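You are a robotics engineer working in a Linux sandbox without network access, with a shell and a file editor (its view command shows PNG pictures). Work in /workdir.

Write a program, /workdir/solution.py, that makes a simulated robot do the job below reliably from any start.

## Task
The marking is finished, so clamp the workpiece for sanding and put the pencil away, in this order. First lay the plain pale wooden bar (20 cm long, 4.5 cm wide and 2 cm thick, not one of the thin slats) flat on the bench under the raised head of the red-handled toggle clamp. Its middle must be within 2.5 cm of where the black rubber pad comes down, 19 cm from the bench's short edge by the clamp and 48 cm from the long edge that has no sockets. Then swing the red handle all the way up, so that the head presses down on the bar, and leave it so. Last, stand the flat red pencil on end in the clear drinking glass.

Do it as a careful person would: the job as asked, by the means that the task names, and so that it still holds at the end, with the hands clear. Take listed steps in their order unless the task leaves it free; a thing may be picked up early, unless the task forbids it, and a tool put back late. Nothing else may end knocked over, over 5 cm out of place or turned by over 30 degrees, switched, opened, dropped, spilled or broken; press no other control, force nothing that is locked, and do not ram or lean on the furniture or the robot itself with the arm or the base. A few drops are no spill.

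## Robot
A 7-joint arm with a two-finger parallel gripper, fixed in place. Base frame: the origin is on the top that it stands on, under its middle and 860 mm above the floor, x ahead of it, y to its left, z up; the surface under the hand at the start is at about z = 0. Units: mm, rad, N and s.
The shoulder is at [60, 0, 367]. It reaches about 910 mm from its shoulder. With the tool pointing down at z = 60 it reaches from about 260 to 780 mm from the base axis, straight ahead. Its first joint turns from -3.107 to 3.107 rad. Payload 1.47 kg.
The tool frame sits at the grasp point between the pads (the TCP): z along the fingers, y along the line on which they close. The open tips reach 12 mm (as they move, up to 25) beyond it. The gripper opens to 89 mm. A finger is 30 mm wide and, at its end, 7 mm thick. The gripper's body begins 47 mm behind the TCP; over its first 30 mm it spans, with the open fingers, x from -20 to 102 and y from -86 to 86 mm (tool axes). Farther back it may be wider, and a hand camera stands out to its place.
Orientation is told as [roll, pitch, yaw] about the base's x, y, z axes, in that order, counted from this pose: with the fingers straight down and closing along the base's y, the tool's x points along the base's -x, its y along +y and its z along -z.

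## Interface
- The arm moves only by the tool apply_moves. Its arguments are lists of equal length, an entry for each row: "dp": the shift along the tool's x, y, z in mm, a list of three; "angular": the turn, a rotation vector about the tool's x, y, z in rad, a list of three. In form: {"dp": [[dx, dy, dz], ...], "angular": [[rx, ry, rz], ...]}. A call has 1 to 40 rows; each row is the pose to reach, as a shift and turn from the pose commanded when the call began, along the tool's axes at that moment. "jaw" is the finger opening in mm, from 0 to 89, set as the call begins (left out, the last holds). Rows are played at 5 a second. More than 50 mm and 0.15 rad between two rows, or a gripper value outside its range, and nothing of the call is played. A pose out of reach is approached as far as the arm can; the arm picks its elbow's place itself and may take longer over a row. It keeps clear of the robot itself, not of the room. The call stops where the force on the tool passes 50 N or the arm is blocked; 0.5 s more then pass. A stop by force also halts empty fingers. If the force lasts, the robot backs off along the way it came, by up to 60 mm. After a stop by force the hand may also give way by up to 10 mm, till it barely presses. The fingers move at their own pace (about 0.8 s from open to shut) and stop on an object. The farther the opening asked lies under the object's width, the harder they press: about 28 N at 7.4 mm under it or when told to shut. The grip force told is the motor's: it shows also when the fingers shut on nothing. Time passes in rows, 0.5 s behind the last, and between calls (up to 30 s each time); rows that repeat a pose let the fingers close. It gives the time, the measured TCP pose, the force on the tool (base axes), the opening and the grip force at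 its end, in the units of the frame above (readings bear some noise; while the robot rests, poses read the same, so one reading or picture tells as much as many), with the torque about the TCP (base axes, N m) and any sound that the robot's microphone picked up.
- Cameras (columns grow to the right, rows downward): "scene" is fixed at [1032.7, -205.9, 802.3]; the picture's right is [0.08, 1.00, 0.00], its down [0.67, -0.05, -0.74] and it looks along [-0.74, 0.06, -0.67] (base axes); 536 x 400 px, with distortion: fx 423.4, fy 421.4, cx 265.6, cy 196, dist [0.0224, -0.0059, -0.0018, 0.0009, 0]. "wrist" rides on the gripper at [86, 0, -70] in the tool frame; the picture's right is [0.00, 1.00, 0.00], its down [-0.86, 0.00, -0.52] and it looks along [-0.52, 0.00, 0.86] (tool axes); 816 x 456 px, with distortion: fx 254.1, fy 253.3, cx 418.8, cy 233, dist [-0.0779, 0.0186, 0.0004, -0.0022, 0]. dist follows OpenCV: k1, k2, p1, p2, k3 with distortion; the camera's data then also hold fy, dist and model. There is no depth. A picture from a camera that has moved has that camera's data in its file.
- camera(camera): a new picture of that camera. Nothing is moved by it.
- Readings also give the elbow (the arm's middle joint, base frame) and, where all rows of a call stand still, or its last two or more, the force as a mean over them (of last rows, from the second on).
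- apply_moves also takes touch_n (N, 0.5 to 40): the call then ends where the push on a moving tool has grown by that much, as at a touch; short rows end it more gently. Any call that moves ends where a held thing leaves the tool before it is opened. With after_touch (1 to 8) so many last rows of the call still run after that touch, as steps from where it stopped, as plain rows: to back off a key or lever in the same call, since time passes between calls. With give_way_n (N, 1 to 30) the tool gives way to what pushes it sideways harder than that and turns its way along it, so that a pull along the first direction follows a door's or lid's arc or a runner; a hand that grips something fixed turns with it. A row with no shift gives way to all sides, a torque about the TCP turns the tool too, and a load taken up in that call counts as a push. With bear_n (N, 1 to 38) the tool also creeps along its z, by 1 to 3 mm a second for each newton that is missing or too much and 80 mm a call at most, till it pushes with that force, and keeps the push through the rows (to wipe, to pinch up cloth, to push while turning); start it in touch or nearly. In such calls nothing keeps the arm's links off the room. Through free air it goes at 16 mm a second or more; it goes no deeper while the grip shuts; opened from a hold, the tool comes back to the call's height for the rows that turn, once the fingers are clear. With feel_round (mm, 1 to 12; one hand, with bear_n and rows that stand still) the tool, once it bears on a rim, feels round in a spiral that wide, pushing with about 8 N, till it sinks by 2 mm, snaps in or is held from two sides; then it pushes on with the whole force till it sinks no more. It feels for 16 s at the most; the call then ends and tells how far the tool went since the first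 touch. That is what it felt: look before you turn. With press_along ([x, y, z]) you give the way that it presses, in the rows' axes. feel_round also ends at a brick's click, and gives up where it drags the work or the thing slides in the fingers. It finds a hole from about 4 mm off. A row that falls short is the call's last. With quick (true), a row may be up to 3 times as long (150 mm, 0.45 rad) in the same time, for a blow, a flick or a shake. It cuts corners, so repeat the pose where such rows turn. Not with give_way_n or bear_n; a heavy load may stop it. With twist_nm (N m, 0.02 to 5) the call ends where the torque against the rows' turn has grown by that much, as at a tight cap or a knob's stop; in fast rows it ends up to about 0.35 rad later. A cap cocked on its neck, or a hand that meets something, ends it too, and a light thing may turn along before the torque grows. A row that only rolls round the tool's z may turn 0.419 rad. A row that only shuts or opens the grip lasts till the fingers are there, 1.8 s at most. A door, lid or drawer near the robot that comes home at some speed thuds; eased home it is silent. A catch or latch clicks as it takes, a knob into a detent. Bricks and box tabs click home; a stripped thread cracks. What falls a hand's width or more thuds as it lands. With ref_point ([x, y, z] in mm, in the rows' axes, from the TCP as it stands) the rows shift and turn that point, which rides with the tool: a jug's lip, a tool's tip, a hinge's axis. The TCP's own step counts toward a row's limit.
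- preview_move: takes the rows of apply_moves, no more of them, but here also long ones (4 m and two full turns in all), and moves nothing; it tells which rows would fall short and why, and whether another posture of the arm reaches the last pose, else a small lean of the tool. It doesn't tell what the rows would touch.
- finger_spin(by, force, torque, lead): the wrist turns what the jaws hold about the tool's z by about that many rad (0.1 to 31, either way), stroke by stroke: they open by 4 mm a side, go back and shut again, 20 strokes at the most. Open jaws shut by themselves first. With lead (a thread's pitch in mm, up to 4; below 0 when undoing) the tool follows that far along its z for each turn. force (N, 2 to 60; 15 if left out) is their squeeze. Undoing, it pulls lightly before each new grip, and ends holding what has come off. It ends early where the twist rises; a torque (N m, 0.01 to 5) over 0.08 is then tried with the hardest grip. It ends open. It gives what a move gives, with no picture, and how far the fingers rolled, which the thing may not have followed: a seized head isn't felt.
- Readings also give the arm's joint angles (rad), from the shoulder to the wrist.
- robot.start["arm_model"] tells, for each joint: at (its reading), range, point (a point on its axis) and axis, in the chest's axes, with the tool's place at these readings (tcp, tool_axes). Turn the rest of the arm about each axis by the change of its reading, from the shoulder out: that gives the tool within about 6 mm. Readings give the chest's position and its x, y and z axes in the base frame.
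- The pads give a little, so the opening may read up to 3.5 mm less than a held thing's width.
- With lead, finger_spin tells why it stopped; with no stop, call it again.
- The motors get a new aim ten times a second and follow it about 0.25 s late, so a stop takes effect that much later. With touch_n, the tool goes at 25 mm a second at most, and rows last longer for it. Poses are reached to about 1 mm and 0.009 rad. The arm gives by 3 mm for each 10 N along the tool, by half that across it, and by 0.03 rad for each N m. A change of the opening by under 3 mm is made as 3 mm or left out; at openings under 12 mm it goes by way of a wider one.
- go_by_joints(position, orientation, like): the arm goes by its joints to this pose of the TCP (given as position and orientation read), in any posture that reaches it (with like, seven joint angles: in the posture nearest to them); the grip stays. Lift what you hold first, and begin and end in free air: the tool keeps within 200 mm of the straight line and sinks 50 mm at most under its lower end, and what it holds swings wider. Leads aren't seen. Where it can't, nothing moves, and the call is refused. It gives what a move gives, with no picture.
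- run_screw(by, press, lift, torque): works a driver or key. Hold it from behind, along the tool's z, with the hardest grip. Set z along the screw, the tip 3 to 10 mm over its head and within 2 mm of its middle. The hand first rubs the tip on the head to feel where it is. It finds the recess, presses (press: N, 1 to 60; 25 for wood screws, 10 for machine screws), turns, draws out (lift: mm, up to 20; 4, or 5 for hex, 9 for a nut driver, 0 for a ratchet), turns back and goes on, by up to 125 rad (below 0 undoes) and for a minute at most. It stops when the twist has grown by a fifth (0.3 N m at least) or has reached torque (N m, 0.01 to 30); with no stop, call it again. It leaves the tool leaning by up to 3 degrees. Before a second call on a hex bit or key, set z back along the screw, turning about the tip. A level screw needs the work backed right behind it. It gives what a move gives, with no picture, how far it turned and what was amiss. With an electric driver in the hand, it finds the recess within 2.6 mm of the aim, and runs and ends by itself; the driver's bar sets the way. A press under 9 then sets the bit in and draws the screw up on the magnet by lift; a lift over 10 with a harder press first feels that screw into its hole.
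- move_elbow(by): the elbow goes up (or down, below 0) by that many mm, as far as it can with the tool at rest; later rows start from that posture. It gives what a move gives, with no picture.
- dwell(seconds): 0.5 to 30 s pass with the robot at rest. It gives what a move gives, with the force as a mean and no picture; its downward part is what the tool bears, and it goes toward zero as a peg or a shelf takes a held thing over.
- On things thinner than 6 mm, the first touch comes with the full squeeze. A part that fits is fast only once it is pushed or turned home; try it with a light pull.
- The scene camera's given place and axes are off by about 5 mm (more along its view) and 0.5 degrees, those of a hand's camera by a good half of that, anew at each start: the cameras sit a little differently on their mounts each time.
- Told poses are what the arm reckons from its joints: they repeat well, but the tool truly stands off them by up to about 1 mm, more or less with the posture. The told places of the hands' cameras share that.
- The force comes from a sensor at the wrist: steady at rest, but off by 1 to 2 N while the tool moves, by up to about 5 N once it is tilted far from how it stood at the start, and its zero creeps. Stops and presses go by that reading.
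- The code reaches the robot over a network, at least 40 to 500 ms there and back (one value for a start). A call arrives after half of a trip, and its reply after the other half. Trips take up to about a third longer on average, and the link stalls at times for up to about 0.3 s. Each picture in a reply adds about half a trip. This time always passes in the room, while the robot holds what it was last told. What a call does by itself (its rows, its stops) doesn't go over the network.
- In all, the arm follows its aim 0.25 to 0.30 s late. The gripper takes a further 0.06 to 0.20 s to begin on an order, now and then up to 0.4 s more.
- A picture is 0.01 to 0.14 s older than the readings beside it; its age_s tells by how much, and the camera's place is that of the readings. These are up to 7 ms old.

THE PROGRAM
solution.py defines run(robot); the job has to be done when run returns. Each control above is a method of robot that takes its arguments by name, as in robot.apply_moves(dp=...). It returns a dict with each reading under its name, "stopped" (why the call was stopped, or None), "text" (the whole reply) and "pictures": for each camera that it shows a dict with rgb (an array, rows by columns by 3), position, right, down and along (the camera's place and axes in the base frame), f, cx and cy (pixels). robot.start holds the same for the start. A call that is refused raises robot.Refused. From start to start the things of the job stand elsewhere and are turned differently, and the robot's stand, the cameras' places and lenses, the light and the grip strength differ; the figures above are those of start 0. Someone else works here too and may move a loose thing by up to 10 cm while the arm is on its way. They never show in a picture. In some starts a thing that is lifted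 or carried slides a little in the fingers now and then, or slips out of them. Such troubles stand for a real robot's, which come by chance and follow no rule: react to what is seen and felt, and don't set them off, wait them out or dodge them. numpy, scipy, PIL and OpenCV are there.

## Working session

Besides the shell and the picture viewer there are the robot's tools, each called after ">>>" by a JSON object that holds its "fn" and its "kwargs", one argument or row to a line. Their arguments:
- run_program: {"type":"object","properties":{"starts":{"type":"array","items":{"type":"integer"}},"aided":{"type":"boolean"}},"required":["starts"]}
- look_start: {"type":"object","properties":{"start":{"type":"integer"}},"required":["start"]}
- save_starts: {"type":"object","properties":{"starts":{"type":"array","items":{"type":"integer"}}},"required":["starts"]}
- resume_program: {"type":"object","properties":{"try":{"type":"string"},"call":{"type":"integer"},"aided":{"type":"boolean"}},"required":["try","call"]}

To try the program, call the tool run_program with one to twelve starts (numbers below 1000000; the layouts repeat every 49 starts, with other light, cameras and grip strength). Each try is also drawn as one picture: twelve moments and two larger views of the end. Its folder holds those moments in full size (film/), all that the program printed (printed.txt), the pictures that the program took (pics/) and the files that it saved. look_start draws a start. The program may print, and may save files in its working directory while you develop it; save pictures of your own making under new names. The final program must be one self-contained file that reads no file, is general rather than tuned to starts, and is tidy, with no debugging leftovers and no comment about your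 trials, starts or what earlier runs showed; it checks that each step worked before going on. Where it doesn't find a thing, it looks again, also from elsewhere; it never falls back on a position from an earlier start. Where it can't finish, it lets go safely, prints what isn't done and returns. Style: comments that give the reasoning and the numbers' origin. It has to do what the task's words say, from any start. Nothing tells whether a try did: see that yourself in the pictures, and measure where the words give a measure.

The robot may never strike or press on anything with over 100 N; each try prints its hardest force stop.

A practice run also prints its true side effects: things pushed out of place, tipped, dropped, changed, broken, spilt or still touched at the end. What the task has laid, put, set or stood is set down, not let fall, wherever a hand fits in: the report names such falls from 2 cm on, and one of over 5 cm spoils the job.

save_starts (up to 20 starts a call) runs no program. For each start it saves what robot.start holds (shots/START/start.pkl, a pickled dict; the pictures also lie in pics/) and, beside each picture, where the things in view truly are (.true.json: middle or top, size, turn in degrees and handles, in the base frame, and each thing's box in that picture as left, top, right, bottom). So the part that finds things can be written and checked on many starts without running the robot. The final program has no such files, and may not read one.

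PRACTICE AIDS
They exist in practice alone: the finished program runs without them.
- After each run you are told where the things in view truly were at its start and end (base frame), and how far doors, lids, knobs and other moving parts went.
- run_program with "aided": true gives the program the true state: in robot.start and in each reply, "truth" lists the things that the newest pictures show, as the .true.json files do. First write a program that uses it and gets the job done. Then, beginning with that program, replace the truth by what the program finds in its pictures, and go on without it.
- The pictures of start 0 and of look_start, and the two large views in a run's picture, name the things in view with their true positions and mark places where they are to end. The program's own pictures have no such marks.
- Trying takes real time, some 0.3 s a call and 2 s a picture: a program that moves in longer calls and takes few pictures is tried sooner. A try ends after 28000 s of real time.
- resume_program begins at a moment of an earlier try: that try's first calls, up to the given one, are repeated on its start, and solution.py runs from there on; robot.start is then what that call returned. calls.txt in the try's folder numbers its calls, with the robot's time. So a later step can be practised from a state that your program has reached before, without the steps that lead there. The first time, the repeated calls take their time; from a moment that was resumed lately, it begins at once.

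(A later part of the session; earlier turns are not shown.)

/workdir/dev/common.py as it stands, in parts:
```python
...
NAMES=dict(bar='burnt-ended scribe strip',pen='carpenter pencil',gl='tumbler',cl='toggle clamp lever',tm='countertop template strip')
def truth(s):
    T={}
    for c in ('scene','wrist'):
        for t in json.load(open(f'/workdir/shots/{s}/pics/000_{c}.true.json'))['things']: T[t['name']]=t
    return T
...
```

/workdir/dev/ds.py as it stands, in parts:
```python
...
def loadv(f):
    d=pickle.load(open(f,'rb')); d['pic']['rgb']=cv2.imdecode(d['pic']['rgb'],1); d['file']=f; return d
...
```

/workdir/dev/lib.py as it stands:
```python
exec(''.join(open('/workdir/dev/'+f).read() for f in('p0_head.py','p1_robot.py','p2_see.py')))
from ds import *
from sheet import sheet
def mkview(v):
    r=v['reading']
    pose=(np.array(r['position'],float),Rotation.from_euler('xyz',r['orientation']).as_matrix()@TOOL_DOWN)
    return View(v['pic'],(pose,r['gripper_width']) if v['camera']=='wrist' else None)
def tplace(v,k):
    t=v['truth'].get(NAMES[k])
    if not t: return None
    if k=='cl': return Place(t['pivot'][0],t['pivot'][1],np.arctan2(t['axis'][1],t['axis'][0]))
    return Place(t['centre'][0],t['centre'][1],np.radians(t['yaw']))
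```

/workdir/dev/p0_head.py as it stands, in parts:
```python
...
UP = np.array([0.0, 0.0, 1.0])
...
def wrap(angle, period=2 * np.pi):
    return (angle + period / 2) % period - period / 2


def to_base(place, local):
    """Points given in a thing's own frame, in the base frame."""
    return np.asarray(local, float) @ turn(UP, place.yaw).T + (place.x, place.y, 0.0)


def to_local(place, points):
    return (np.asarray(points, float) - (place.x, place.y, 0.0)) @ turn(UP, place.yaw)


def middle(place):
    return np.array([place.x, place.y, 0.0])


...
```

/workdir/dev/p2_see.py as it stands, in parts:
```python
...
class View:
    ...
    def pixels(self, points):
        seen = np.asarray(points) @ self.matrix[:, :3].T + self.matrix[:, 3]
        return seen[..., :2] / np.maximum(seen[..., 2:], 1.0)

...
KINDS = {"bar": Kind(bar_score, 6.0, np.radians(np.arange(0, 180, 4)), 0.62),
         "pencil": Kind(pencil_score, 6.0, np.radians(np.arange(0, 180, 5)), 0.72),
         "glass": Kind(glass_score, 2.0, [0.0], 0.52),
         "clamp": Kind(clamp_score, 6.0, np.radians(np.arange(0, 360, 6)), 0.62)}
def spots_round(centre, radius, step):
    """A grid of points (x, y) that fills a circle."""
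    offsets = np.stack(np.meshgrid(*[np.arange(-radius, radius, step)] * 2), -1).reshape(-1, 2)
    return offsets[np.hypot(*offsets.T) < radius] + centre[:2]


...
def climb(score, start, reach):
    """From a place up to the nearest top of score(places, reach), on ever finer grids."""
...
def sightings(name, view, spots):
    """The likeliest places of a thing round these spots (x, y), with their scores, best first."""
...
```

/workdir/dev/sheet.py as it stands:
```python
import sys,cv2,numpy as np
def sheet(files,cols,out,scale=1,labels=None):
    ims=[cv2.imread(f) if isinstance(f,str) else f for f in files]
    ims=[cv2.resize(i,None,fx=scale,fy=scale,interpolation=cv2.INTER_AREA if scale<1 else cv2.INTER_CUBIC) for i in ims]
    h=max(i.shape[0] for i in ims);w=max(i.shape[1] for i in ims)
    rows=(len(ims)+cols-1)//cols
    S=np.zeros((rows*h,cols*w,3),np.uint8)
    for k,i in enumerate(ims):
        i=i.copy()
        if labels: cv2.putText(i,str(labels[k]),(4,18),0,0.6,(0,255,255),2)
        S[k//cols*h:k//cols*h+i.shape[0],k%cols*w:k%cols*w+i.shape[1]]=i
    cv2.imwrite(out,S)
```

```bash
cd /workdir/dev; cat ds.py; cat t_see.py; cut -c1-170 ../runs/015_start23/log.txt | sed -n 1,140p
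```

```text
import pickle,glob,cv2,numpy as np
def loadv(f):
    d=pickle.load(open(f,'rb')); d['pic']['rgb']=cv2.imdecode(d['pic']['rgb'],1); d['file']=f; return d
def runviews(r): return [loadv(f) for f in sorted(glob.glob(f'/workdir/runs/{r}/v*.pkl'))]
from common import *
import os
def allruns(): return sorted(os.path.basename(os.path.dirname(f)) for f in glob.glob('/workdir/runs/*/v000.pkl'))
import sys,time
from lib import *
name=sys.argv[1]; k=dict(bar='bar',pencil='pen',glass='gl',clamp='cl')[name]
want=dict(bar=('lay_bar/locate/look_down','lay_bar/pick','inspect_clamp/look_down'),pencil=('take_pencil/locate','take_pencil/pick'),glass=('take_pencil/locate','stand_pencil/look','inspect_glass','check_glass'),clamp=('find_things/look_down',))[name]
rows=[]
for r in [r for r in allruns() if r[:3] not in('011','012')]:
    V=runviews(r); last=None
    for i,v in enumerate(V):
        st=v['stack']; w=[x for x in want if x in st]
        if not w: continue
        if 'take_pencil/locate' in st:
            first='take_pencil/locate' not in V[i-1]['stack']
            if first!=(name=='glass'): continue
        p=tplace(v,k)
        if p is None: continue
        view=mkview(v); t=time.time(); f=sightings(name,view,spots_round(np.array(p)+(17,-23,0),130,KINDS[name].step)); t=time.time()-t
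        good=[x for x in f if apart(x[1],p)<(12 if v['camera']=='wrist' else 25)]; bad=[x for x in f if apart(x[1],p)>25]
        e=to_local(p,middle(good[0][1]))[:2] if good else (np.nan,np.nan)
        rows.append((w[0]+v['camera'][0],r,i,good[0][0] if good else 0,bad[0][0] if bad else 0,*e,np.degrees(wrap(good[0][1].yaw-p.yaw,np.pi)) if good and name!='glass' else np.nan,t))
pickle.dump(rows,open(f'/tmp/see_{name}.pkl','wb'))
for w in sorted({x[0] for x in rows}):
    R=[x for x in rows if x[0]==w]; A=np.array([x[3:] for x in R],float)
    print(w,len(R),'true',np.percentile(A[:,0],[0,10,50]).round(2),'false',np.percentile(A[:,1],[50,90,100]).round(2),'rms',np.sqrt(np.nanmean(A[:,2:5]**2,0)).round(1),'max',np.nanmax(np.abs(A[:,2:5]),0).round(1),'t',A[:,5].mean().round(2))
    print('   worst',[(x[1][2:],x[2],round(x[3],2),round(x[4],2)) for x in sorted(R,key=lambda x:x[3]-x[4])[:5]])
  #1 find_things/set_jaw apply t=0.9 p=[452.0, -100.4, 327.8] F=[0.0, -0.2, 0.1] w=88.8 q=[-1.8, -0.9, 1.2, 2.2, 0.8, 1.5, 2.2]  
  #2 find_things/survey/begin/travel go_by t=3.3 p=[364.3, -240.4, 412.4] F=[0.0, -0.4, 0.3] w=88.8 q=[-1.4, -0.8, 0.6, 2.4, 0.5, 1.0, 1.1]  
  #3 find_things/survey/begin/travel go_by t=5.7 p=[276.2, -336.3, 379.4] F=[0.3, -0.2, -0.1] w=88.8 q=[-1.1, -0.6, 0.1, 2.7, 0.2, 0.6, -0.1]  
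  #4 find_things/survey/look PIC v000 wrist
  #5 find_things/survey/look PIC v001 scene
  #6 find_things/survey/begin/travel go_by t=9.2 p=[421.1, -195.0, 340.2] F=[-0.3, -0.1, 0.3] w=88.8 q=[-0.7, -0.5, 0.2, 2.7, 0.1, 0.5, -0.1]  
  #7 find_things/survey/begin/travel go_by t=10.9 p=[459.8, 0.0, 380.6] F=[-0.3, -0.7, 0.8] w=88.8 q=[-0.1, -0.6, 0.1, 2.7, 0.1, 0.6, -0.1]  
  #8 find_things/survey/look PIC v002 wrist
  #9 find_things/survey/begin/travel go_by t=13.9 p=[411.3, 191.1, 380.0] F=[0.2, -0.3, 0.6] w=88.8 q=[0.4, -0.6, 0.1, 2.7, 0.1, 0.6, -0.1]  
  #10 find_things/survey/begin/travel go_by t=15.5 p=[276.4, 336.5, 379.9] F=[0.1, -0.3, 0.8] w=88.8 q=[0.9, -0.6, 0.1, 2.7, 0.2, 0.6, -0.1]  
  #11 find_things/survey/look PIC v003 wrist
  #12 find_things/survey/look PIC v004 scene
  #13 find_things/measure_clamp/look_down_on/begin/travel go_by t=21.3 p=[299.1, 172.8, 300.4] F=[0.2, 0.0, 0.3] w=88.8 q=[0.6, -0.7, -0.1, 2.8, 0.2, 1.0, -1.1]  
  #14 find_things/measure_clamp/look_down_on/look PIC v005 wrist
  #15 find_things/measure_clamp/look_down_on/begin/travel go_by t=24.5 p=[306.5, 206.7, 307.9] F=[0.1, -0.2, -0.1] w=88.8 q=[0.7, -0.5, -0.1, 2.6, 0.1, 1.1, 0.1]  
  #16 find_things/measure_clamp/look_down_on/begin/travel go_by t=27.0 p=[309.0, 249.9, 307.5] F=[-0.4, 0.0, 0.3] w=88.8 q=[0.8, -0.3, -0.0, 2.4, -0.0, 1.2, 1.4]  
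  #17 find_things/measure_clamp/look_down_on/begin/travel go_by t=29.5 p=[303.7, 301.3, 300.5] F=[-0.3, 0.1, 0.0] w=88.8 q=[0.9, -0.1, 0.1, 2.2, -0.2, 1.3, 2.6]  
  #18 find_things/measure_clamp/look_down_on/look PIC v006 wrist
  #19 lay_bar/locate/see_close/look_down_on/begin/travel go_by t=39.8 p=[472.6, 145.6, 288.2] F=[-0.1, -0.2, 0.2] w=88.8 q=[0.4, 0.1, 0.0, 2.0, -0.2, 1.2, 2.6]  
  #20 lay_bar/locate/see_close/look_down_on/begin/travel go_by t=42.2 p=[534.1, -105.5, 267.6] F=[-0.3, 0.4, -0.2] w=88.8 q=[-0.1, 0.3, -0.0, 1.9, -0.2, 1.2, 2.5]  
  #21 lay_bar/locate/see_close/look_down_on/begin/travel go_by t=44.6 p=[438.3, -371.2, 240.7] F=[-0.2, 0.0, 0.1] w=88.8 q=[-0.7, 0.4, -0.1, 1.7, -0.2, 1.2, 2.5]  
  #22 lay_bar/locate/see_close/look_down_on/look PIC v007 wrist
  #23 lay_bar/locate/see_close/look_down_on/begin/travel go_by t=47.2 p=[385.2, -204.0, 278.1] F=[-0.5, -0.4, 0.2] w=88.8 q=[-0.5, -0.1, 0.0, 2.3, -0.2, 1.2, 2.5]  
  #24 lay_bar/locate/see_close/look_down_on/begin/travel go_by t=49.7 p=[275.1, -88.7, 240.1] F=[0.1, 0.2, -0.2] w=88.8 q=[-0.2, -0.6, -0.0, 2.8, -0.2, 1.1, 2.5]  
  #25 lay_bar/locate/see_close/look_down_on/look PIC v008 wrist
  #26 lay_bar/pick/begin/travel go_by t=55.5 p=[284.7, -119.1, 179.0] F=[-0.3, -0.2, -0.1] w=88.8 q=[-0.3, -0.4, -0.1, 2.9, -0.2, 0.8, 1.4]  
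  #27 lay_bar/pick/begin/travel go_by t=57.8 p=[269.4, -153.4, 130.0] F=[-0.2, 0.0, 0.1] w=88.8 q=[-0.4, -0.2, -0.3, 3.0, -0.2, 0.4, 0.3]  
  #29 lay_bar/pick/set_jaw apply t=59.6 p=[269.6, -153.3, 130.1] F=[-0.1, 0.1, 0.1] w=64.8 q=[-0.4, -0.2, -0.3, 3.0, -0.2, 0.4, 0.3]  
  #30 lay_bar/pick apply t=60.6 p=[269.4, -152.5, 129.1] F=[0.1, 0.0, 0.1] w=64.8 q=[-0.4, -0.2, -0.3, 3.0, -0.2, 0.4, 0.3]  
  #31 lay_bar/pick/look PIC v009 wrist
  #32 lay_bar/pick apply t=63.3 p=[260.8, -161.5, 64.7] F=[0.0, -0.2, 0.1] w=64.8 q=[-0.4, 0.1, -0.1, 3.0, 0.4, 0.0, -0.2]  
  #33 lay_bar/pick/look PIC v010 wrist
lay_bar: the bar isn't where it was
  #35 recover/back_off apply t=66.8 p=[260.4, -162.0, 175.5] F=[0.3, -0.1, 0.1] w=64.8 q=[-0.4, -0.5, -0.4, 3.0, -0.3, 0.6, 0.3]  
  #36 lay_bar/locate/see_close/look_down_on/begin/travel go_by t=69.4 p=[347.9, -313.9, 240.6] F=[-0.2, -0.1, 0.3] w=64.8 q=[-0.7, -0.2, -0.1, 2.6, -0.2, 0.5, 0.4]  
  #37 lay_bar/locate/see_close/look_down_on/look PIC v011 wrist
  #38 lay_bar/locate/see_close/look_down_on/begin/travel go_by t=73.9 p=[270.2, -260.3, 236.1] F=[0.0, -0.2, 0.2] w=64.8 q=[-0.8, -0.3, -0.1, 2.7, -0.0, 0.8, -1.1]  
  #39 lay_bar/locate/see_close/look_down_on/begin/travel go_by t=76.6 p=[215.9, -181.1, 240.5] F=[0.1, -0.4, 0.2] w=64.8 q=[-0.9, -0.5, -0.1, 2.8, 0.1, 1.1, -2.6]  
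  #40 lay_bar/locate/see_close/look_down_on/look PIC v012 wrist
  #41 lay_bar/pick/begin/travel go_by t=82.4 p=[248.6, -189.1, 179.7] F=[-0.2, 0.0, -0.1] w=64.8 q=[-0.8, -0.3, -0.1, 2.8, 0.0, 0.8, -1.2]  
  #42 lay_bar/pick/begin/travel go_by t=85.0 p=[278.6, -172.3, 129.5] F=[-0.4, 0.0, 0.1] w=64.8 q=[-0.7, -0.2, 0.0, 2.9, 0.0, 0.4, 0.1]  
  #44 lay_bar/pick/set_jaw apply t=86.4 p=[278.7, -172.3, 129.5] F=[0.2, -0.3, 0.3] w=64.8 q=[-0.7, -0.2, 0.0, 2.9, 0.0, 0.4, 0.1]  
  #45 lay_bar/pick apply t=87.5 p=[278.7, -172.3, 129.5] F=[0.0, -0.2, 0.0] w=64.8 q=[-0.7, -0.2, 0.0, 2.9, 0.0, 0.4, 0.1]  
  #46 lay_bar/pick/look PIC v013 wrist
  #47 lay_bar/pick apply t=90.1 p=[274.2, -177.1, 64.6] F=[-0.1, 0.0, 0.0] w=64.8 q=[-0.7, 0.2, 0.0, 2.9, -0.0, 0.1, 0.1]  
  #48 lay_bar/pick/look PIC v014 wrist
  #49 lay_bar/pick apply t=92.0 p=[275.3, -175.1, 48.5] F=[-0.7, 0.2, 0.4] w=64.8 q=[-0.7, 0.3, -0.0, 2.9, -0.0, 0.0, 0.1]  
  #50 lay_bar/pick/feel_down apply t=96.0 p=[275.5, -175.6, 20.2] F=[-0.3, 0.1, 0.3] w=64.8 q=[-0.7, 0.4, -0.0, 2.8, -0.0, -0.1, 0.1]  stopped in row 16: the force on the
  #51 lay_bar/pick apply t=97.1 p=[275.7, -175.5, 24.7] F=[-0.2, -0.3, 0.2] w=64.8 q=[-0.7, 0.4, -0.0, 2.9, -0.0, -0.1, 0.1]  
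  #52 lay_bar/pick/set_jaw apply t=99.2 p=[275.9, -175.4, 24.8] F=[-0.1, -0.6, 0.3] w=45.2 q=[-0.7, 0.4, -0.0, 2.9, -0.0, -0.1, 0.1]  
  #53 lay_bar/pick/look PIC v015 wrist
  #54 lay_bar apply t=101.7 p=[275.9, -175.4, 54.8] F=[-0.3, 0.1, -1.1] w=45.2 q=[-0.7, 0.2, 0.0, 2.9, -0.0, 0.0, 0.1]  
  #55 lay_bar apply t=117.4 p=[290.3, 135.9, 54.4] F=[-0.5, -0.4, -1.2] w=44.8 q=[0.6, 0.2, -0.0, 2.9, 0.2, 0.0, 1.2]  
  #56 lay_bar/put_down/feel_down apply t=121.6 p=[290.5, 135.4, 24.5] F=[0.5, -0.6, 0.2] w=44.8 q=[0.5, 0.4, 0.1, 2.9, 0.2, -0.1, 1.2]  stopped in row 17: the force on th
  #57 lay_bar/put_down/set_jaw apply t=123.1 p=[290.3, 135.5, 24.5] F=[-0.4, 0.0, 0.0] w=64.4 q=[0.5, 0.4, 0.1, 2.9, 0.2, -0.1, 1.2]  
  #59 lay_bar/back_off apply t=125.9 p=[289.7, 135.8, 134.9] F=[-0.4, -0.4, 0.3] w=64.4 q=[0.7, -0.2, -0.2, 3.0, -0.1, 0.4, 1.4]  
  #60 shut_clamp/inspect_clamp/look_down_on/begin/travel go_by t=127.7 p=[310.1, 215.3, 199.8] F=[-0.3, -0.1, 0.1] w=64.4 q=[0.8, -0.3, -0.1, 2.7, -0.2, 0.6, 1.6]  
  #61 shut_clamp/inspect_clamp/look_down_on/begin/travel go_by t=129.2 p=[224.2, 256.4, 230.5] F=[0.1, -0.2, 0.1] w=64.4 q=[1.1, -0.4, 0.1, 2.7, -0.3, 0.8, 1.9]  
  #62 shut_clamp/inspect_clamp/look_down_on/look PIC v016 wrist
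  #63 lay_bar/locate/see_close/look_down_on/begin/travel go_by t=132.7 p=[385.0, 149.6, 241.1] F=[-0.4, -0.3, 0.2] w=64.4 q=[0.5, -0.2, 0.1, 2.6, -0.3, 0.8, 1.8]  
  #64 lay_bar/locate/see_close/look_down_on/begin/travel go_by t=134.4 p=[466.0, -64.3, 244.5] F=[-0.4, 0.2, 0.3] w=64.4 q=[-0.1, -0.1, 0.0, 2.4, -0.3, 0.8, 1.7]  
  #65 lay_bar/locate/see_close/look_down_on/begin/travel go_by t=136.1 p=[398.9, -317.1, 240.5] F=[-0.6, -0.2, -0.1] w=64.4 q=[-0.7, 0.1, 0.0, 2.2, -0.4, 0.8, 1.7]  
  #66 lay_bar/locate/see_close/look_down_on/look PIC v017 wrist
  #67 lay_bar/locate/see_close/look_down_on/begin/travel go_by t=139.3 p=[467.1, -72.5, 243.4] F=[-0.3, -0.2, -0.1] w=64.4 q=[-0.4, -0.0, 0.3, 2.3, -0.3, 0.9, 2.0]  
  #68 lay_bar/locate/see_close/look_down_on/begin/travel go_by t=141.3 p=[390.3, 141.2, 243.6] F=[-0.1, -0.2, -0.1] w=64.4 q=[0.2, -0.2, 0.2, 2.4, -0.2, 1.0, 2.3]  
  #69 lay_bar/locate/see_close/look_down_on/begin/travel go_by t=143.7 p=[229.1, 255.7, 240.5] F=[-0.5, -0.7, -0.1] w=64.4 q=[0.7, -0.3, 0.3, 2.5, -0.1, 1.1, 2.6]  
  #70 lay_bar/locate/see_close/look_down_on/look PIC v018 wrist
  #71 lay_bar/locate/survey/begin/travel go_by t=145.8 p=[207.6, 322.7, 304.4] F=[-0.3, -0.1, 0.2] w=64.4 q=[1.1, -0.2, 0.2, 2.3, -0.3, 1.2, 2.3]  
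  #72 lay_bar/locate/survey/begin/travel go_by t=147.3 p=[168.3, 385.3, 379.7] F=[-0.9, -0.4, -0.3] w=64.4 q=[1.4, -0.2, 0.2, 2.1, -0.5, 1.4, 2.0]  
  #73 lay_bar/locate/survey/look PIC v019 wrist
  #74 lay_bar/locate/survey/look PIC v020 scene
  #75 lay_bar/locate/survey/begin/travel go_by t=150.1 p=[326.1, 299.8, 380.1] F=[-0.4, -0.1, -0.1] w=64.4 q=[1.0, -0.2, 0.1, 2.1, -0.5, 1.4, 2.0]  
  #76 lay_bar/locate/survey/begin/travel go_by t=151.6 p=[429.6, 154.6, 380.3] F=[-0.3, 0.1, 0.4] w=64.4 q=[0.8, -0.2, -0.1, 2.1, -0.5, 1.4, 2.0]  
  #77 lay_bar/locate/survey/look PIC v021 wrist
  #78 lay_bar/locate/survey/begin/travel go_by t=154.5 p=[459.9, -20.0, 379.9] F=[-0.5, -0.1, -0.2] w=64.4 q=[0.3, -0.2, -0.1, 2.1, -0.5, 1.4, 2.0]  
  #79 lay_bar/locate/survey/begin/travel go_by t=156.1 p=[411.1, -192.0, 379.6] F=[-0.5, 0.0, -0.1] w=64.4 q=[-0.1, -0.2, -0.1, 2.1, -0.5, 1.4, 2.0]  
  #80 lay_bar/locate/survey/look PIC v022 wrist
  #81 lay_bar/locate/survey/begin/travel go_by t=159.0 p=[293.3, -324.8, 379.1] F=[-0.9, -0.1, -0.4] w=64.4 q=[-0.5, -0.2, -0.1, 2.1, -0.5, 1.4, 2.0]  
  #82 lay_bar/locate/survey/begin/travel go_by t=160.7 p=[128.4, -393.6, 379.8] F=[-0.6, 0.0, -0.4] w=64.4 q=[-1.0, -0.2, -0.1, 2.1, -0.5, 1.4, 2.0]  
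  #83 lay_bar/locate/survey/look PIC v023 wrist
  #84 lay_bar/locate/survey/look PIC v024 scene
  #85 lay_bar/locate/see_close/look_down_on/begin/travel go_by t=169.1 p=[361.7, -213.3, 327.4] F=[-0.4, -0.1, -0.4] w=64.4 q=[-0.3, -0.2, -0.1, 2.3, -0.4, 1.3, 2.2]  
  #86 lay_bar/locate/see_close/look_down_on/begin/travel go_by t=171.7 p=[392.7, 58.4, 282.2] F=[-0.2, -0.2, -0.3] w=64.4 q=[0.3, -0.2, 0.0, 2.4, -0.3, 1.2, 2.5]  
  #87 lay_bar/locate/see_close/look_down_on/begin/travel go_by t=173.7 p=[235.1, 249.0, 239.7] F=[-0.1, -0.1, 0.2] w=64.4 q=[0.9, -0.3, 0.1, 2.5, -0.1, 1.1, 2.7]  
  #88 lay_bar/locate/see_close/look_down_on/look PIC v025 wrist
  #89 lay_bar/pick/begin/travel go_by t=178.7 p=[251.8, 211.8, 202.6] F=[-0.8, -0.1, 0.0] w=64.4 q=[0.6, -0.2, 0.2, 2.6, 0.1, 1.1, 1.3]  
  #90 lay_bar/pick/begin/travel go_by t=181.3 p=[261.6, 180.4, 171.5] F=[-0.7, 0.1, -0.1] w=64.4 q=[0.4, -0.1, 0.2, 2.6, 0.2, 1.0, -0.0]  
  #91 lay_bar/pick/begin/travel go_by t=183.9 p=[270.9, 156.5, 149.1] F=[-0.4, 0.1, -0.1] w=64.4 q=[0.3, 0.0, 0.1, 2.6, 0.5, 1.0, -1.4] like [-0.1, 0.0, 0.4, 2.6, 0.4, 1.
  #92 lay_bar/pick/begin/travel go_by t=186.4 p=[287.1, 137.4, 134.7] F=[-0.7, 0.4, -0.2] w=64.4 q=[-0.4, 0.1, 0.5, 2.6, 0.6, 1.0, -2.7]  
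  #94 lay_bar/pick/set_jaw apply t=187.9 p=[287.0, 137.6, 134.7] F=[-0.7, 0.1, -0.2] w=64.4 q=[-0.4, 0.1, 0.5, 2.6, 0.6, 1.0, -2.7]  
  #95 lay_bar/pick apply t=188.9 p=[287.0, 137.6, 134.7] F=[-1.0, 0.3, -0.2] w=64.4 q=[-0.4, 0.1, 0.5, 2.6, 0.6, 1.0, -2.7]  
  #96 lay_bar/pick/look PIC v026 wrist
  #97 lay_bar/pick apply t=191.5 p=[290.4, 141.6, 70.0] F=[-0.8, 0.0, -0.3] w=64.4 q=[-0.4, 0.4, 0.5, 2.6, 0.6, 0.7, -2.8]  
  #98 lay_bar/pick/look PIC v027 wrist
  #99 lay_bar/pick apply t=193.4 p=[290.1, 142.5, 52.7] F=[-0.6, 0.4, -0.3] w=64.4 q=[-0.3, 0.5, 0.5, 2.6, 0.6, 0.7, -2.8]  
  #100 lay_bar/pick/feel_down apply t=197.5 p=[290.3, 142.1, 25.2] F=[-0.6, 0.0, 0.2] w=64.4 q=[-0.3, 0.6, 0.5, 2.5, 0.6, 0.6, -2.8]  stopped in row 16: the force on the 
  #101 lay_bar/pick apply t=198.6 p=[289.9, 142.4, 28.9] F=[-0.6, -0.1, -0.4] w=64.4 q=[-0.3, 0.6, 0.5, 2.6, 0.6, 0.6, -2.8]  
  #102 lay_bar/pick/set_jaw apply t=200.6 p=[290.1, 142.2, 29.0] F=[-0.4, 0.0, -0.4] w=45.2 q=[-0.3, 0.6, 0.5, 2.6, 0.6, 0.6, -2.8]  
  #103 lay_bar/pick/look PIC v028 wrist
  #104 lay_bar apply t=202.7 p=[289.9, 142.1, 47.2] F=[-1.0, -0.1, -1.3] w=45.2 q=[-0.3, 0.5, 0.5, 2.6, 0.6, 0.7, -2.8]  
  #105 lay_bar apply t=214.6 p=[301.1, 124.9, 46.1] F=[-0.7, 0.4, -1.4] w=45.2 q=[-0.4, 0.5, 0.4, 2.5, 0.5, 0.7, -2.8]  
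  #106 lay_bar/put_down/feel_down apply t=217.7 p=[301.6, 125.3, 28.9] F=[-1.1, 0.2, 0.8] w=45.2 q=[-0.4, 0.6, 0.4, 2.5, 0.5, 0.7, -2.8]  stopped in row 11: the force on 
  #107 lay_bar/put_down/set_jaw apply t=219.2 p=[301.5, 125.4, 28.9] F=[-0.4, -0.1, -0.2] w=65.2 q=[-0.4, 0.6, 0.4, 2.5, 0.5, 0.7, -2.8]  
  #109 lay_bar/back_off apply t=222.0 p=[300.7, 125.3, 139.5] F=[-0.4, 0.2, 0.0] w=65.2 q=[-0.4, 0.1, 0.5, 2.6, 0.6, 1.0, -2.7]  
  #110 shut_clamp/inspect_clamp/look_down_on/begin/travel go_by t=223.9 p=[328.8, 161.1, 173.2] F=[-0.4, -0.1, -0.3] w=65.2 q=[-0.0, 0.1, 0.4, 2.5, 0.4, 1.0, -2.7]  
  #111 shut_clamp/inspect_clamp/look_down_on/begin/travel go_by t=225.6 p=[345.8, 224.2, 230.7] F=[-0.6, -0.1, -0.3] w=65.2 q=[0.4, -0.0, 0.2, 2.4, 0.2, 1.1, -2.7]  
  #112 shut_clamp/inspect_clamp/look_down_on/look PIC v029 wrist
  #113 shut_clamp/set_jaw apply t=227.5 p=[345.5, 224.0, 230.3] F=[-0.5, 0.0, -0.2] w=50.4 q=[0.4, -0.0, 0.2, 2.4, 0.2, 1.1, -2.7]  
  #114 shut_clamp/begin/travel go_by t=231.5 p=[364.7, 272.3, 213.0] F=[-0.8, 0.1, 0.1] w=50.0 q=[0.5, 0.2, 0.2, 2.1, 0.1, 1.1, -1.3]  
  #115 shut_clamp/begin/travel go_by t=234.1 p=[377.6, 320.6, 182.0] F=[-0.6, -0.2, 0.2] w=50.4 q=[0.7, 0.4, 0.1, 1.9, -0.0, 1.2, 0.0]  
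  #117 shut_clamp apply t=235.9 p=[368.7, 310.5, 144.6] F=[-0.4, -0.1, 0.0] w=50.0 q=[0.7, 0.4, 0.1, 2.0, -0.0, 1.1, 0.0]  
  #118 shut_clamp apply t=238.6 p=[358.2, 301.4, 106.8] F=[-0.3, -0.1, 0.0] w=50.0 q=[0.7, 0.5, 0.1, 2.1, -0.0, 0.9, 0.0]  
  #119 shut_clamp/set_jaw apply t=240.3 p=[358.1, 301.6, 107.1] F=[-1.5, 0.2, 0.5] w=18.0 q=[0.7, 0.5, 0.1, 2.1, -0.0, 0.9, 0.0]  
  #120 shut_clamp apply t=244.4 p=[306.8, 250.2, 150.0] F=[13.6, 17.6, -14.7] w=18.0 q=[0.7, -0.0, 0.1, 2.6, 0.0, 0.6, 0.0]  
  #121 shut_clamp/set_jaw apply t=246.5 p=[306.9, 250.3, 150.0] F=[-0.2, -0.2, 0.0] w=49.6 q=[0.7, -0.0, 0.1, 2.6, 0.0, 0.6, 0.0]  
  #122 shut_clamp apply t=248.6 p=[304.1, 247.5, 230.0] F=[-0.3, 0.0, -0.1] w=49.6 q=[0.7, -0.2, 0.1, 2.5, 0.0, 0.9, -0.0]  
  #123 inspect_clamp/look_down_on/begin/travel go_by t=251.3 p=[321.7, 219.1, 229.3] F=[-0.4, -0.1, 0.1] w=49.6 q=[0.6, -0.2, 0.0, 2.5, 0.1, 0.9, -1.1]  
  #124 inspect_clamp/look_down_on/begin/travel go_by t=253.6 p=[336.9, 191.6, 230.3] F=[-0.5, 0.2, 0.3] w=49.6 q=[0.5, -0.2, -0.0, 2.5, 0.3, 1.0, -2.3]  
  #125 inspect_clamp/look_down_on/look PIC v030 wrist
  #126 stand_pencil/measure_glass/locate/see_close/look_down_on/begin/travel go_by t=256.2 p=[443.6, 24.5, 236.7] F=[-0.4, -0.4, 0.4] w=49.6 q=[-0.0, -0.1, -0.0, 2.4, 0.3
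  #127 stand_pencil/measure_glass/locate/see_close/look_down_on/begin/travel go_by t=258.6 p=[444.9, -192.4, 240.2] F=[-0.5, -0.2, 0.2] w=49.6 q=[-0.3, 0.0, -0.3, 2.3, 0.
  #128 stand_pencil/measure_glass/locate/see_close/look_down_on/begin/travel go_by t=260.7 p=[316.6, -399.3, 240.0] F=[-0.1, 0.1, 0.2] w=49.6 q=[-1.1, 0.1, -0.0, 2.2, 0.3
  #129 stand_pencil/measure_glass/locate/see_close/look_down_on/look PIC v031 wrist
  #130 stand_pencil/measure_glass/look_down_on/begin/travel go_by t=264.9 p=[359.5, -397.4, 237.0] F=[-0.3, 0.1, 0.2] w=49.6 q=[-0.9, 0.2, -0.1, 2.0, 0.2, 1.0, -0.6]  
  #131 stand_pencil/measure_glass/look_down_on/begin/travel go_by t=267.4 p=[404.6, -396.0, 237.0] F=[-0.3, 0.0, 0.2] w=49.6 q=[-0.8, 0.3, -0.0, 1.9, -0.1, 1.0, 0.8]  
  #132 stand_pencil/measure_glass/look_down_on/begin/travel go_by t=269.9 p=[452.8, -394.9, 240.2] F=[-0.5, 0.2, -0.1] w=49.6 q=[-0.7, 0.4, -0.0, 1.7, -0.3, 1.1, 2.1]  
  #133 stand_pencil/measure_glass/look_down_on/look PIC v032 wrist
  #134 stand_pencil/take_pencil/locate/see_close/look_down_on/begin/travel go_by t=272.7 p=[441.8, -147.7, 272.2] F=[-0.7, -0.2, -0.1] w=49.6 q=[-0.4, -0.0, 0.1, 2.2, -0.
  #135 stand_pencil/take_pencil/locate/see_close/look_down_on/begin/travel go_by t=274.6 p=[312.7, 4.3, 240.0] F=[-0.2, -0.2, 0.1] w=49.6 q=[0.2, -0.5, -0.0, 2.8, -0.2, 1
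  #136 stand_pencil/take_pencil/locate/see_close/look_down_on/look PIC v033 wrist
  #137 stand_pencil/take_pencil/pick/begin/travel go_by t=278.2 p=[289.1, 14.3, 168.2] F=[-0.6, -0.1, -0.1] w=49.6 q=[0.5, -0.0, -0.5, 2.6, 0.1, 1.2, 2.6]  
  #138 stand_pencil/take_pencil/pick/begin/travel go_by t=279.9 p=[325.3, -59.2, 138.6] F=[-0.8, 0.1, 0.1] w=49.6 q=[0.9, 0.5, -1.1, 2.4, 0.5, 1.3, 2.8]  
  #140 stand_pencil/take_pencil/pick/set_jaw apply t=281.5 p=[325.0, -59.0, 138.3] F=[-1.1, 0.0, -0.1] w=33.6 q=[0.9, 0.5, -1.1, 2.4, 0.5, 1.3, 2.8]  
  #141 stand_pencil/take_pencil/pick apply t=282.6 p=[324.1, -59.0, 139.5] F=[-1.0, -0.1, -0.2] w=33.6 q=[0.9, 0.5, -1.1, 2.4, 0.5, 1.3, 2.8]  
  #142 stand_pencil/take_pencil/pick/look PIC v034 wrist
  #143 stand_pencil/take_pencil/pick apply t=285.1 p=[324.7, -59.7, 73.0] F=[-0.6, 0.3, -0.2] w=33.6 q=[0.7, 0.7, -0.9, 2.4, 0.7, 1.1, 2.7]  
  #144 stand_pencil/take_pencil/pick/look PIC v035 wrist
  #145 stand_pencil/take_pencil/pick apply t=287.0 p=[323.5, -61.0, 56.7] F=[-0.8, 0.0, -0.1] w=33.6 q=[0.7, 0.7, -0.9, 2.4, 0.7, 1.1, 2.7]  
  #146 stand_pencil/take_pencil/pick/feel_down apply t=291.1 p=[324.1, -60.7, 29.0] F=[-0.9, 0.2, 0.3] w=33.6 q=[0.6, 0.8, -0.8, 2.3, 0.8, 1.1, 2.7]  stopped in row 16: t
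  #147 stand_pencil/take_pencil/pick apply t=292.1 p=[323.8, -60.6, 30.1] F=[-0.8, 0.0, 0.2] w=33.6 q=[0.6, 0.8, -0.8, 2.3, 0.8, 1.1, 2.7]  
```

```bash
cd /workdir/dev; cat > t_draw.py <<'E'
# t_draw.py RUN NAME i j k : draws truth (green) and the best sightings (red, blue) ; prints scores
import sys
from lib import *
run,name=sys.argv[1:3]; k=dict(bar='bar',pencil='pen',glass='gl',clamp='cl')[name]
L,W,H=dict(bar=(200,45,19),pencil=(145,14,4),glass=(78,78,92),clamp=(50,70,3))[name]
ims=[]
for i in map(int,sys.argv[3:]):
    v=loadv(f'/workdir/runs/{run}/v{i:03d}.pkl'); view=mkview(v); p=tplace(v,k)
    f=sightings(name,view,spots_round(np.array(p)+(17,-23,0),130,KINDS[name].step))
    sc=functools.partial(KINDS[name].score,view)
    kn=climb(sc,climb(sc,p,4.0)[1],2.0)
    print(i,v['stack'][-40:],'at truth',round(kn[0],2),to_local(p,middle(kn[1]))[:2].round(1),'|',[(round(s,2),to_local(p,middle(q))[:2].round().tolist(),round(np.degrees(wrap(q.yaw-p.yaw,np.pi)))) for s,q in f[:3]])
    pic=v['pic']; lens=np.array([[pic["f"],0,pic["cx"]],[0,pic.get("fy",pic["f"]),pic["cy"]],[0,0,1]]); ideal=lens+[[0,0,40],[0,0,40],[0,0,0]]
    size=(pic['rgb'].shape[1]+80,pic['rgb'].shape[0]+80)
    im=cv2.remap(pic['rgb'][...,::-1].copy(),*cv2.initUndistortRectifyMap(lens,np.array(pic['dist'],float),None,ideal,size,cv2.CV_32FC1),cv2.INTER_LINEAR)
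    c=view.pixels(middle(p)+H*UP); S=4
    M=np.array([[S,0,320-S*c[0]],[0,S,320-S*c[1]]],float)
    if v['camera']=='wrist':
        S=2.5*np.linalg.norm(view.position-middle(p))/330; M=np.array([[S,0,320-S*c[0]],[0,S,320-S*c[1]]],float)
    im=cv2.warpAffine(im,M,(640,640),flags=cv2.INTER_CUBIC)
    for q,col in [(p,(0,255,0))]+[(x[1],cc) for x,cc in zip(f,[(0,0,255)])]:
        P=view.pixels(to_base(q,[(-L/2,-W/2,H),(L/2,-W/2,H),(L/2,W/2,H),(-L/2,W/2,H)]))@M[:,:2].T+M[:,2]
        for x in P: cv2.circle(im,tuple(x.round().astype(int)),3,col,1)
    cv2.putText(im,str(i),(5,20),0,.7,(0,255,255),2); ims.append(im)
while len(ims)%2 and len(ims)>1: ims.append(np.zeros_like(ims[0]))
cv2.imwrite('/workdir/dev/a.png',np.vstack([np.hstack(ims[i:i+2]) for i in range(0,len(ims),2)]))
E
OMP_NUM_THREADS=1 python3 t_draw.py 015_start23 bar 16 18 25 29
```

```text
16 ut_clamp/inspect_clamp/look_down_on/look at truth 0.65 [-0.6 -5.5] | [(0.65, [-1.0, -6.0], -1), (0.44, [-67.0, 72.0], 5), (0.42, [-67.0, 55.0], 11)]
18 y_bar/locate/see_close/look_down_on/look at truth 0.6 [-3.4 -0.6] | [(0.59, [-4.0, -1.0], -1), (0.51, [-71.0, 87.0], -4), (0.44, [-33.0, -4.0], 65)]
25 y_bar/locate/see_close/look_down_on/look at truth 0.63 [-4.1 -1. ] | [(0.63, [-4.0, -1.0], -1), (0.52, [-70.0, 90.0], -3), (0.42, [-5.0, -33.0], 22)]
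29 ut_clamp/inspect_clamp/look_down_on/look at truth 0.64 [1.4 9. ] | [(0.66, [-5.0, 9.0], 0), (0.48, [77.0, -46.0], -42), (0.43, [93.0, 113.0], 33)]
```

View /workdir/dev/a.png

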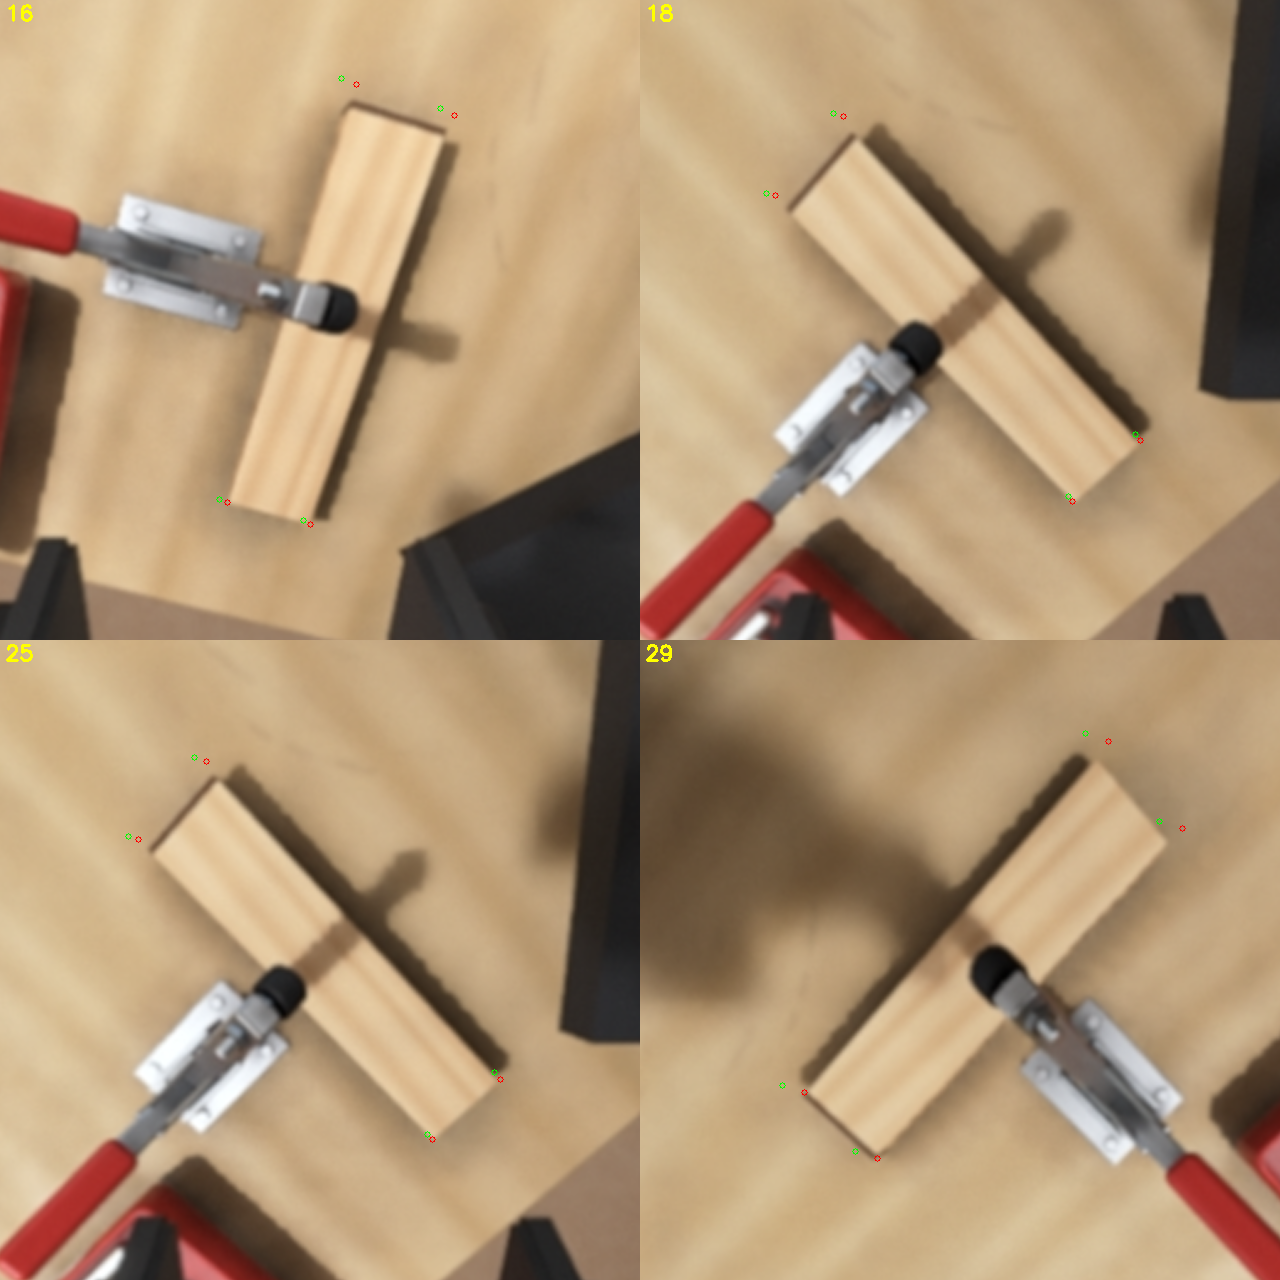

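```bash
cd /workdir/dev; cat common.py | head -40; python3 - <<'E'
from common import *
import pickle
for s in range(36):
    T=truth(s)
    print(s,[ (k,T[NAMES[k]].get('size')) for k in('bar','pen','gl') if NAMES[k] in T])
T=pickle.load(open('/workdir/runs/015_start23/end.pkl','rb'))
for k in('bar','pen','gl','cl'): print(T[NAMES[k]])
E
```

```text
import json,pickle,glob,numpy as np,os
NAMES=dict(bar='burnt-ended scribe strip',pen='carpenter pencil',gl='tumbler',cl='toggle clamp lever',tm='countertop template strip')
def truth(s):
    T={}
    for c in ('scene','wrist'):
        for t in json.load(open(f'/workdir/shots/{s}/pics/000_{c}.true.json'))['things']: T[t['name']]=t
    return T
def start(s): return pickle.load(open(f'/workdir/shots/{s}/start.pkl','rb'))
def starts(): return sorted(int(x) for x in os.listdir('/workdir/shots'))
def frame(T):
    c=T[NAMES['cl']]; a=np.array(c['axis'][:2]); a/=np.linalg.norm(a)
    R=np.array([a,[-a[1],a[0]]]); return np.array(c['pivot'][:2]),R,np.degrees(np.arctan2(a[1],a[0]))
import cv2
class Cam:
    def __init__(s,p):
        s.rgb=p.get('rgb'); s.o=np.array(p['position'],float); M=np.array([p['right'],p['down'],p['along']],float)
        U,_,V=np.linalg.svd(M); s.M=U@V
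        s.K=np.array([[p['f'],0,p['cx']],[0,p['fy'],p['cy']],[0,0,1.]]); s.d=np.array(p['dist'],float)
    def proj(s,P):
        q=(np.asarray(P,float)-s.o)@s.M.T; z=np.maximum(q[...,2],1e-3); x=q[...,0]/z;y=q[...,1]/z; r=np.minimum(x*x+y*y,9); k1,k2,p1,p2,k3=s.d
        g=1+r*(k1+r*(k2+r*k3))
        return np.stack([(x*g+2*p1*x*y+p2*(r+2*x*x))*s.K[0,0]+s.K[0,2],(y*g+p1*(r+2*y*y)+2*p2*x*y)*s.K[1,1]+s.K[1,2]],-1)
    def ray(s,px):
        n=cv2.undistortPointsIter(np.array(px,float).reshape(-1,1,2),s.K,s.d,None,None,(3,50,1e-9)).reshape(-1,2)
        r=np.c_[n,np.ones(len(n))]@s.M; return r/np.linalg.norm(r,axis=1)[:,None]
    def onz(s,px,z):
        r=s.ray(px); return s.o+r*((z-s.o[2])/r[:,2])[:,None]
    def plane(s,o,a,b,ra,rb,res):
        A,B=np.meshgrid(np.arange(*ra,res),np.arange(*rb,res)[::-1]); P=np.array(o)+A[...,None]*np.array(a)+B[...,None]*np.array(b)
        m=s.proj(P).astype(np.float32); return cv2.remap(np.ascontiguousarray(s.rgb[...,::-1]),m,None,cv2.INTER_CUBIC)
def grid(im,ra,rb,res,st):
    im=im.copy(); ov=im.copy()
    for a in range(int(np.ceil(ra[0]/st))*st,ra[1],st):
        x=int(round((a-ra[0])/res)); cv2.line(ov,(x,0),(x,im.shape[0]),(255,255,0),1); cv2.putText(im,str(a),(x,im.shape[0]-4),0,.35,(255,255,255),1); cv2.putText(ov,str(a),(x,im.shape[0]-4),0,.35,(255,255,255),1)
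    for b in range(int(np.ceil(rb[0]/st))*st,rb[1],st):
        y=im.shape[0]-1-int(round((b-rb[0])/res)); cv2.line(ov,(0,y),(im.shape[1],y),(255,255,0),1); cv2.putText(im,str(b),(0,y),0,.35,(255,255,255),1); cv2.putText(ov,str(b),(0,y),0,.35,(255,255,255),1)
    return cv2.addWeighted(im,.65,ov,.35,0)
def tri(obs):
    A=np.zeros((3,3));b=np.zeros(3)
    for o,r in obs: P=np.eye(3)-np.outer(r,r);A+=P;b+=P@o
0 [('bar', [200.0, 45.0, 19.0]), ('pen', [145.0, 14.0, 7.0]), ('gl', [80.0, 78.0, 92.0])]
1 [('bar', [200.0, 45.0, 19.0]), ('pen', [145.0, 14.0, 7.0]), ('gl', [80.0, 78.0, 92.0])]
2 [('bar', [200.0, 45.0, 19.0]), ('pen', [145.0, 14.0, 7.0]), ('gl', [80.0, 78.0, 92.0])]
3 [('bar', [200.0, 45.0, 19.0]), ('pen', [145.0, 14.0, 7.0]), ('gl', [80.0, 78.0, 92.0])]
4 [('bar', [200.0, 45.0, 19.0]), ('pen', [145.0, 14.0, 7.0]), ('gl', [80.0, 78.0, 92.0])]
5 [('bar', [200.0, 45.0, 19.0]), ('pen', [145.0, 14.0, 7.0]), ('gl', [80.0, 78.0, 92.0])]
6 [('bar', [200.0, 45.0, 19.0]), ('pen', [145.0, 14.0, 7.0]), ('gl', [80.0, 78.0, 92.0])]
7 [('bar', [200.0, 45.0, 19.0]), ('pen', [145.0, 14.0, 7.0]), ('gl', [80.0, 78.0, 92.0])]
8 [('bar', [200.0, 45.0, 19.0]), ('pen', [145.0, 14.0, 7.0]), ('gl', [80.0, 78.0, 92.0])]
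9 [('bar', [200.0, 45.0, 19.0]), ('pen', [145.0, 14.0, 7.0]), ('gl', [80.0, 78.0, 92.0])]
10 [('bar', [200.0, 45.0, 19.0]), ('pen', [145.0, 14.0, 7.0]), ('gl', [80.0, 78.0, 92.0])]
11 [('bar', [200.0, 45.0, 19.0]), ('pen', [145.0, 14.0, 7.0]), ('gl', [80.0, 78.0, 92.0])]
12 [('bar', [200.0, 45.0, 19.0]), ('pen', [145.0, 14.0, 7.0]), ('gl', [80.0, 78.0, 92.0])]
13 [('bar', [200.0, 45.0, 19.0]), ('pen', [145.0, 14.0, 7.0]), ('gl', [80.0, 78.0, 92.0])]
14 [('bar', [200.0, 45.0, 19.0]), ('pen', [145.0, 14.0, 7.0]), ('gl', [80.0, 78.0, 92.0])]
15 [('bar', [200.0, 45.0, 19.0]), ('pen', [145.0, 14.0, 7.0]), ('gl', [80.0, 78.0, 92.0])]
16 [('bar', [200.0, 45.0, 19.0]), ('pen', [145.0, 14.0, 7.0]), ('gl', [80.0, 78.0, 92.0])]
17 [('bar', [200.0, 45.0, 19.0]), ('pen', [145.0, 14.0, 7.0]), ('gl', [80.0, 78.0, 92.0])]
18 [('bar', [200.0, 45.0, 19.0]), ('pen', [145.0, 14.0, 7.0]), ('gl', [80.0, 78.0, 92.0])]
19 [('bar', [200.0, 45.0, 19.0]), ('pen', [145.0, 14.0, 7.0]), ('gl', [80.0, 78.0, 92.0])]
20 [('bar', [200.0, 45.0, 19.0]), ('pen', [145.0, 14.0, 7.0]), ('gl', [80.0, 78.0, 92.0])]
21 [('bar', [200.0, 45.0, 19.0]), ('pen', [145.0, 14.0, 7.0]), ('gl', [80.0, 78.0, 92.0])]
22 [('bar', [200.0, 45.0, 19.0]), ('pen', [145.0, 14.0, 7.0]), ('gl', [80.0, 78.0, 92.0])]
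23 [('bar', [200.0, 45.0, 19.0]), ('pen', [145.0, 14.0, 7.0]), ('gl', [80.0, 78.0, 92.0])]
24 [('bar', [200.0, 45.0, 19.0]), ('pen', [145.0, 14.0, 7.0]), ('gl', [80.0, 78.0, 92.0])]
25 [('bar', [200.0, 45.0, 19.0]), ('pen', [145.0, 14.0, 7.0]), ('gl', [80.0, 78.0, 92.0])]
26 [('bar', [200.0, 45.0, 19.0]), ('pen', [145.0, 14.0, 7.0]), ('gl', [80.0, 78.0, 92.0])]
27 [('bar', [200.0, 45.0, 19.0]), ('pen', [145.0, 14.0, 7.0]), ('gl', [80.0, 78.0, 92.0])]
28 [('bar', [200.0, 45.0, 19.0]), ('pen', [145.0, 14.0, 7.0]), ('gl', [80.0, 78.0, 92.0])]
29 [('bar', [200.0, 45.0, 19.0]), ('pen', [145.0, 14.0, 7.0]), ('gl', [80.0, 78.0, 92.0])]
30 [('bar', [200.0, 45.0, 19.0]), ('pen', [145.0, 14.0, 7.0]), ('gl', [80.0, 78.0, 92.0])]
31 [('bar', [200.0, 45.0, 19.0]), ('pen', [145.0, 14.0, 7.0]), ('gl', [80.0, 78.0, 92.0])]
32 [('bar', [200.0, 45.0, 19.0]), ('pen', [145.0, 14.0, 7.0]), ('gl', [80.0, 78.0, 92.0])]
33 [('bar', [200.0, 45.0, 19.0]), ('pen', [145.0, 14.0, 7.0]), ('gl', [80.0, 78.0, 92.0])]
34 [('bar', [200.0, 45.0, 19.0]), ('pen', [145.0, 14.0, 7.0]), ('gl', [80.0, 78.0, 92.0])]
35 [('bar', [200.0, 45.0, 19.0]), ('pen', [145.0, 14.0, 7.0]), ('gl', [80.0, 78.0, 92.0])]
{'name': 'burnt-ended scribe strip', 'centre': [247.0, 180.0, 9.0], 'size': [200.0, 45.0, 19.0], 'yaw': -45.0, 'tilt': 0, 'foot_top_z': [0.0, 19.0]}
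{'name': 'carpenter pencil', 'centre': [390.0, -379.0, 71.0], 'size': [145.0, 14.0, 7.0], 'yaw': -10.0, 'tilt': 52, 'foot_top_z': [12.0, 130.0]}
{'name': 'tumbler', 'centre': [375.0, -376.0, 46.0], 'size': [80.0, 78.0, 92.0], 'yaw': 28.0, 'tilt': 0, 'foot_top_z': [0.0, 92.0]}
{'name': 'toggle clamp lever', 'centre': [285.0, 228.0, 83.0], 'handles': [[299.0, 243.0, 135.0]], 'moves': 'turns', 'axis': [0.71, -0.71, 0.0], 'pivot': [297.0, 241.0, 42.0], 'now': 54.1, 'shut_open': [0.0, 55.0]}
```

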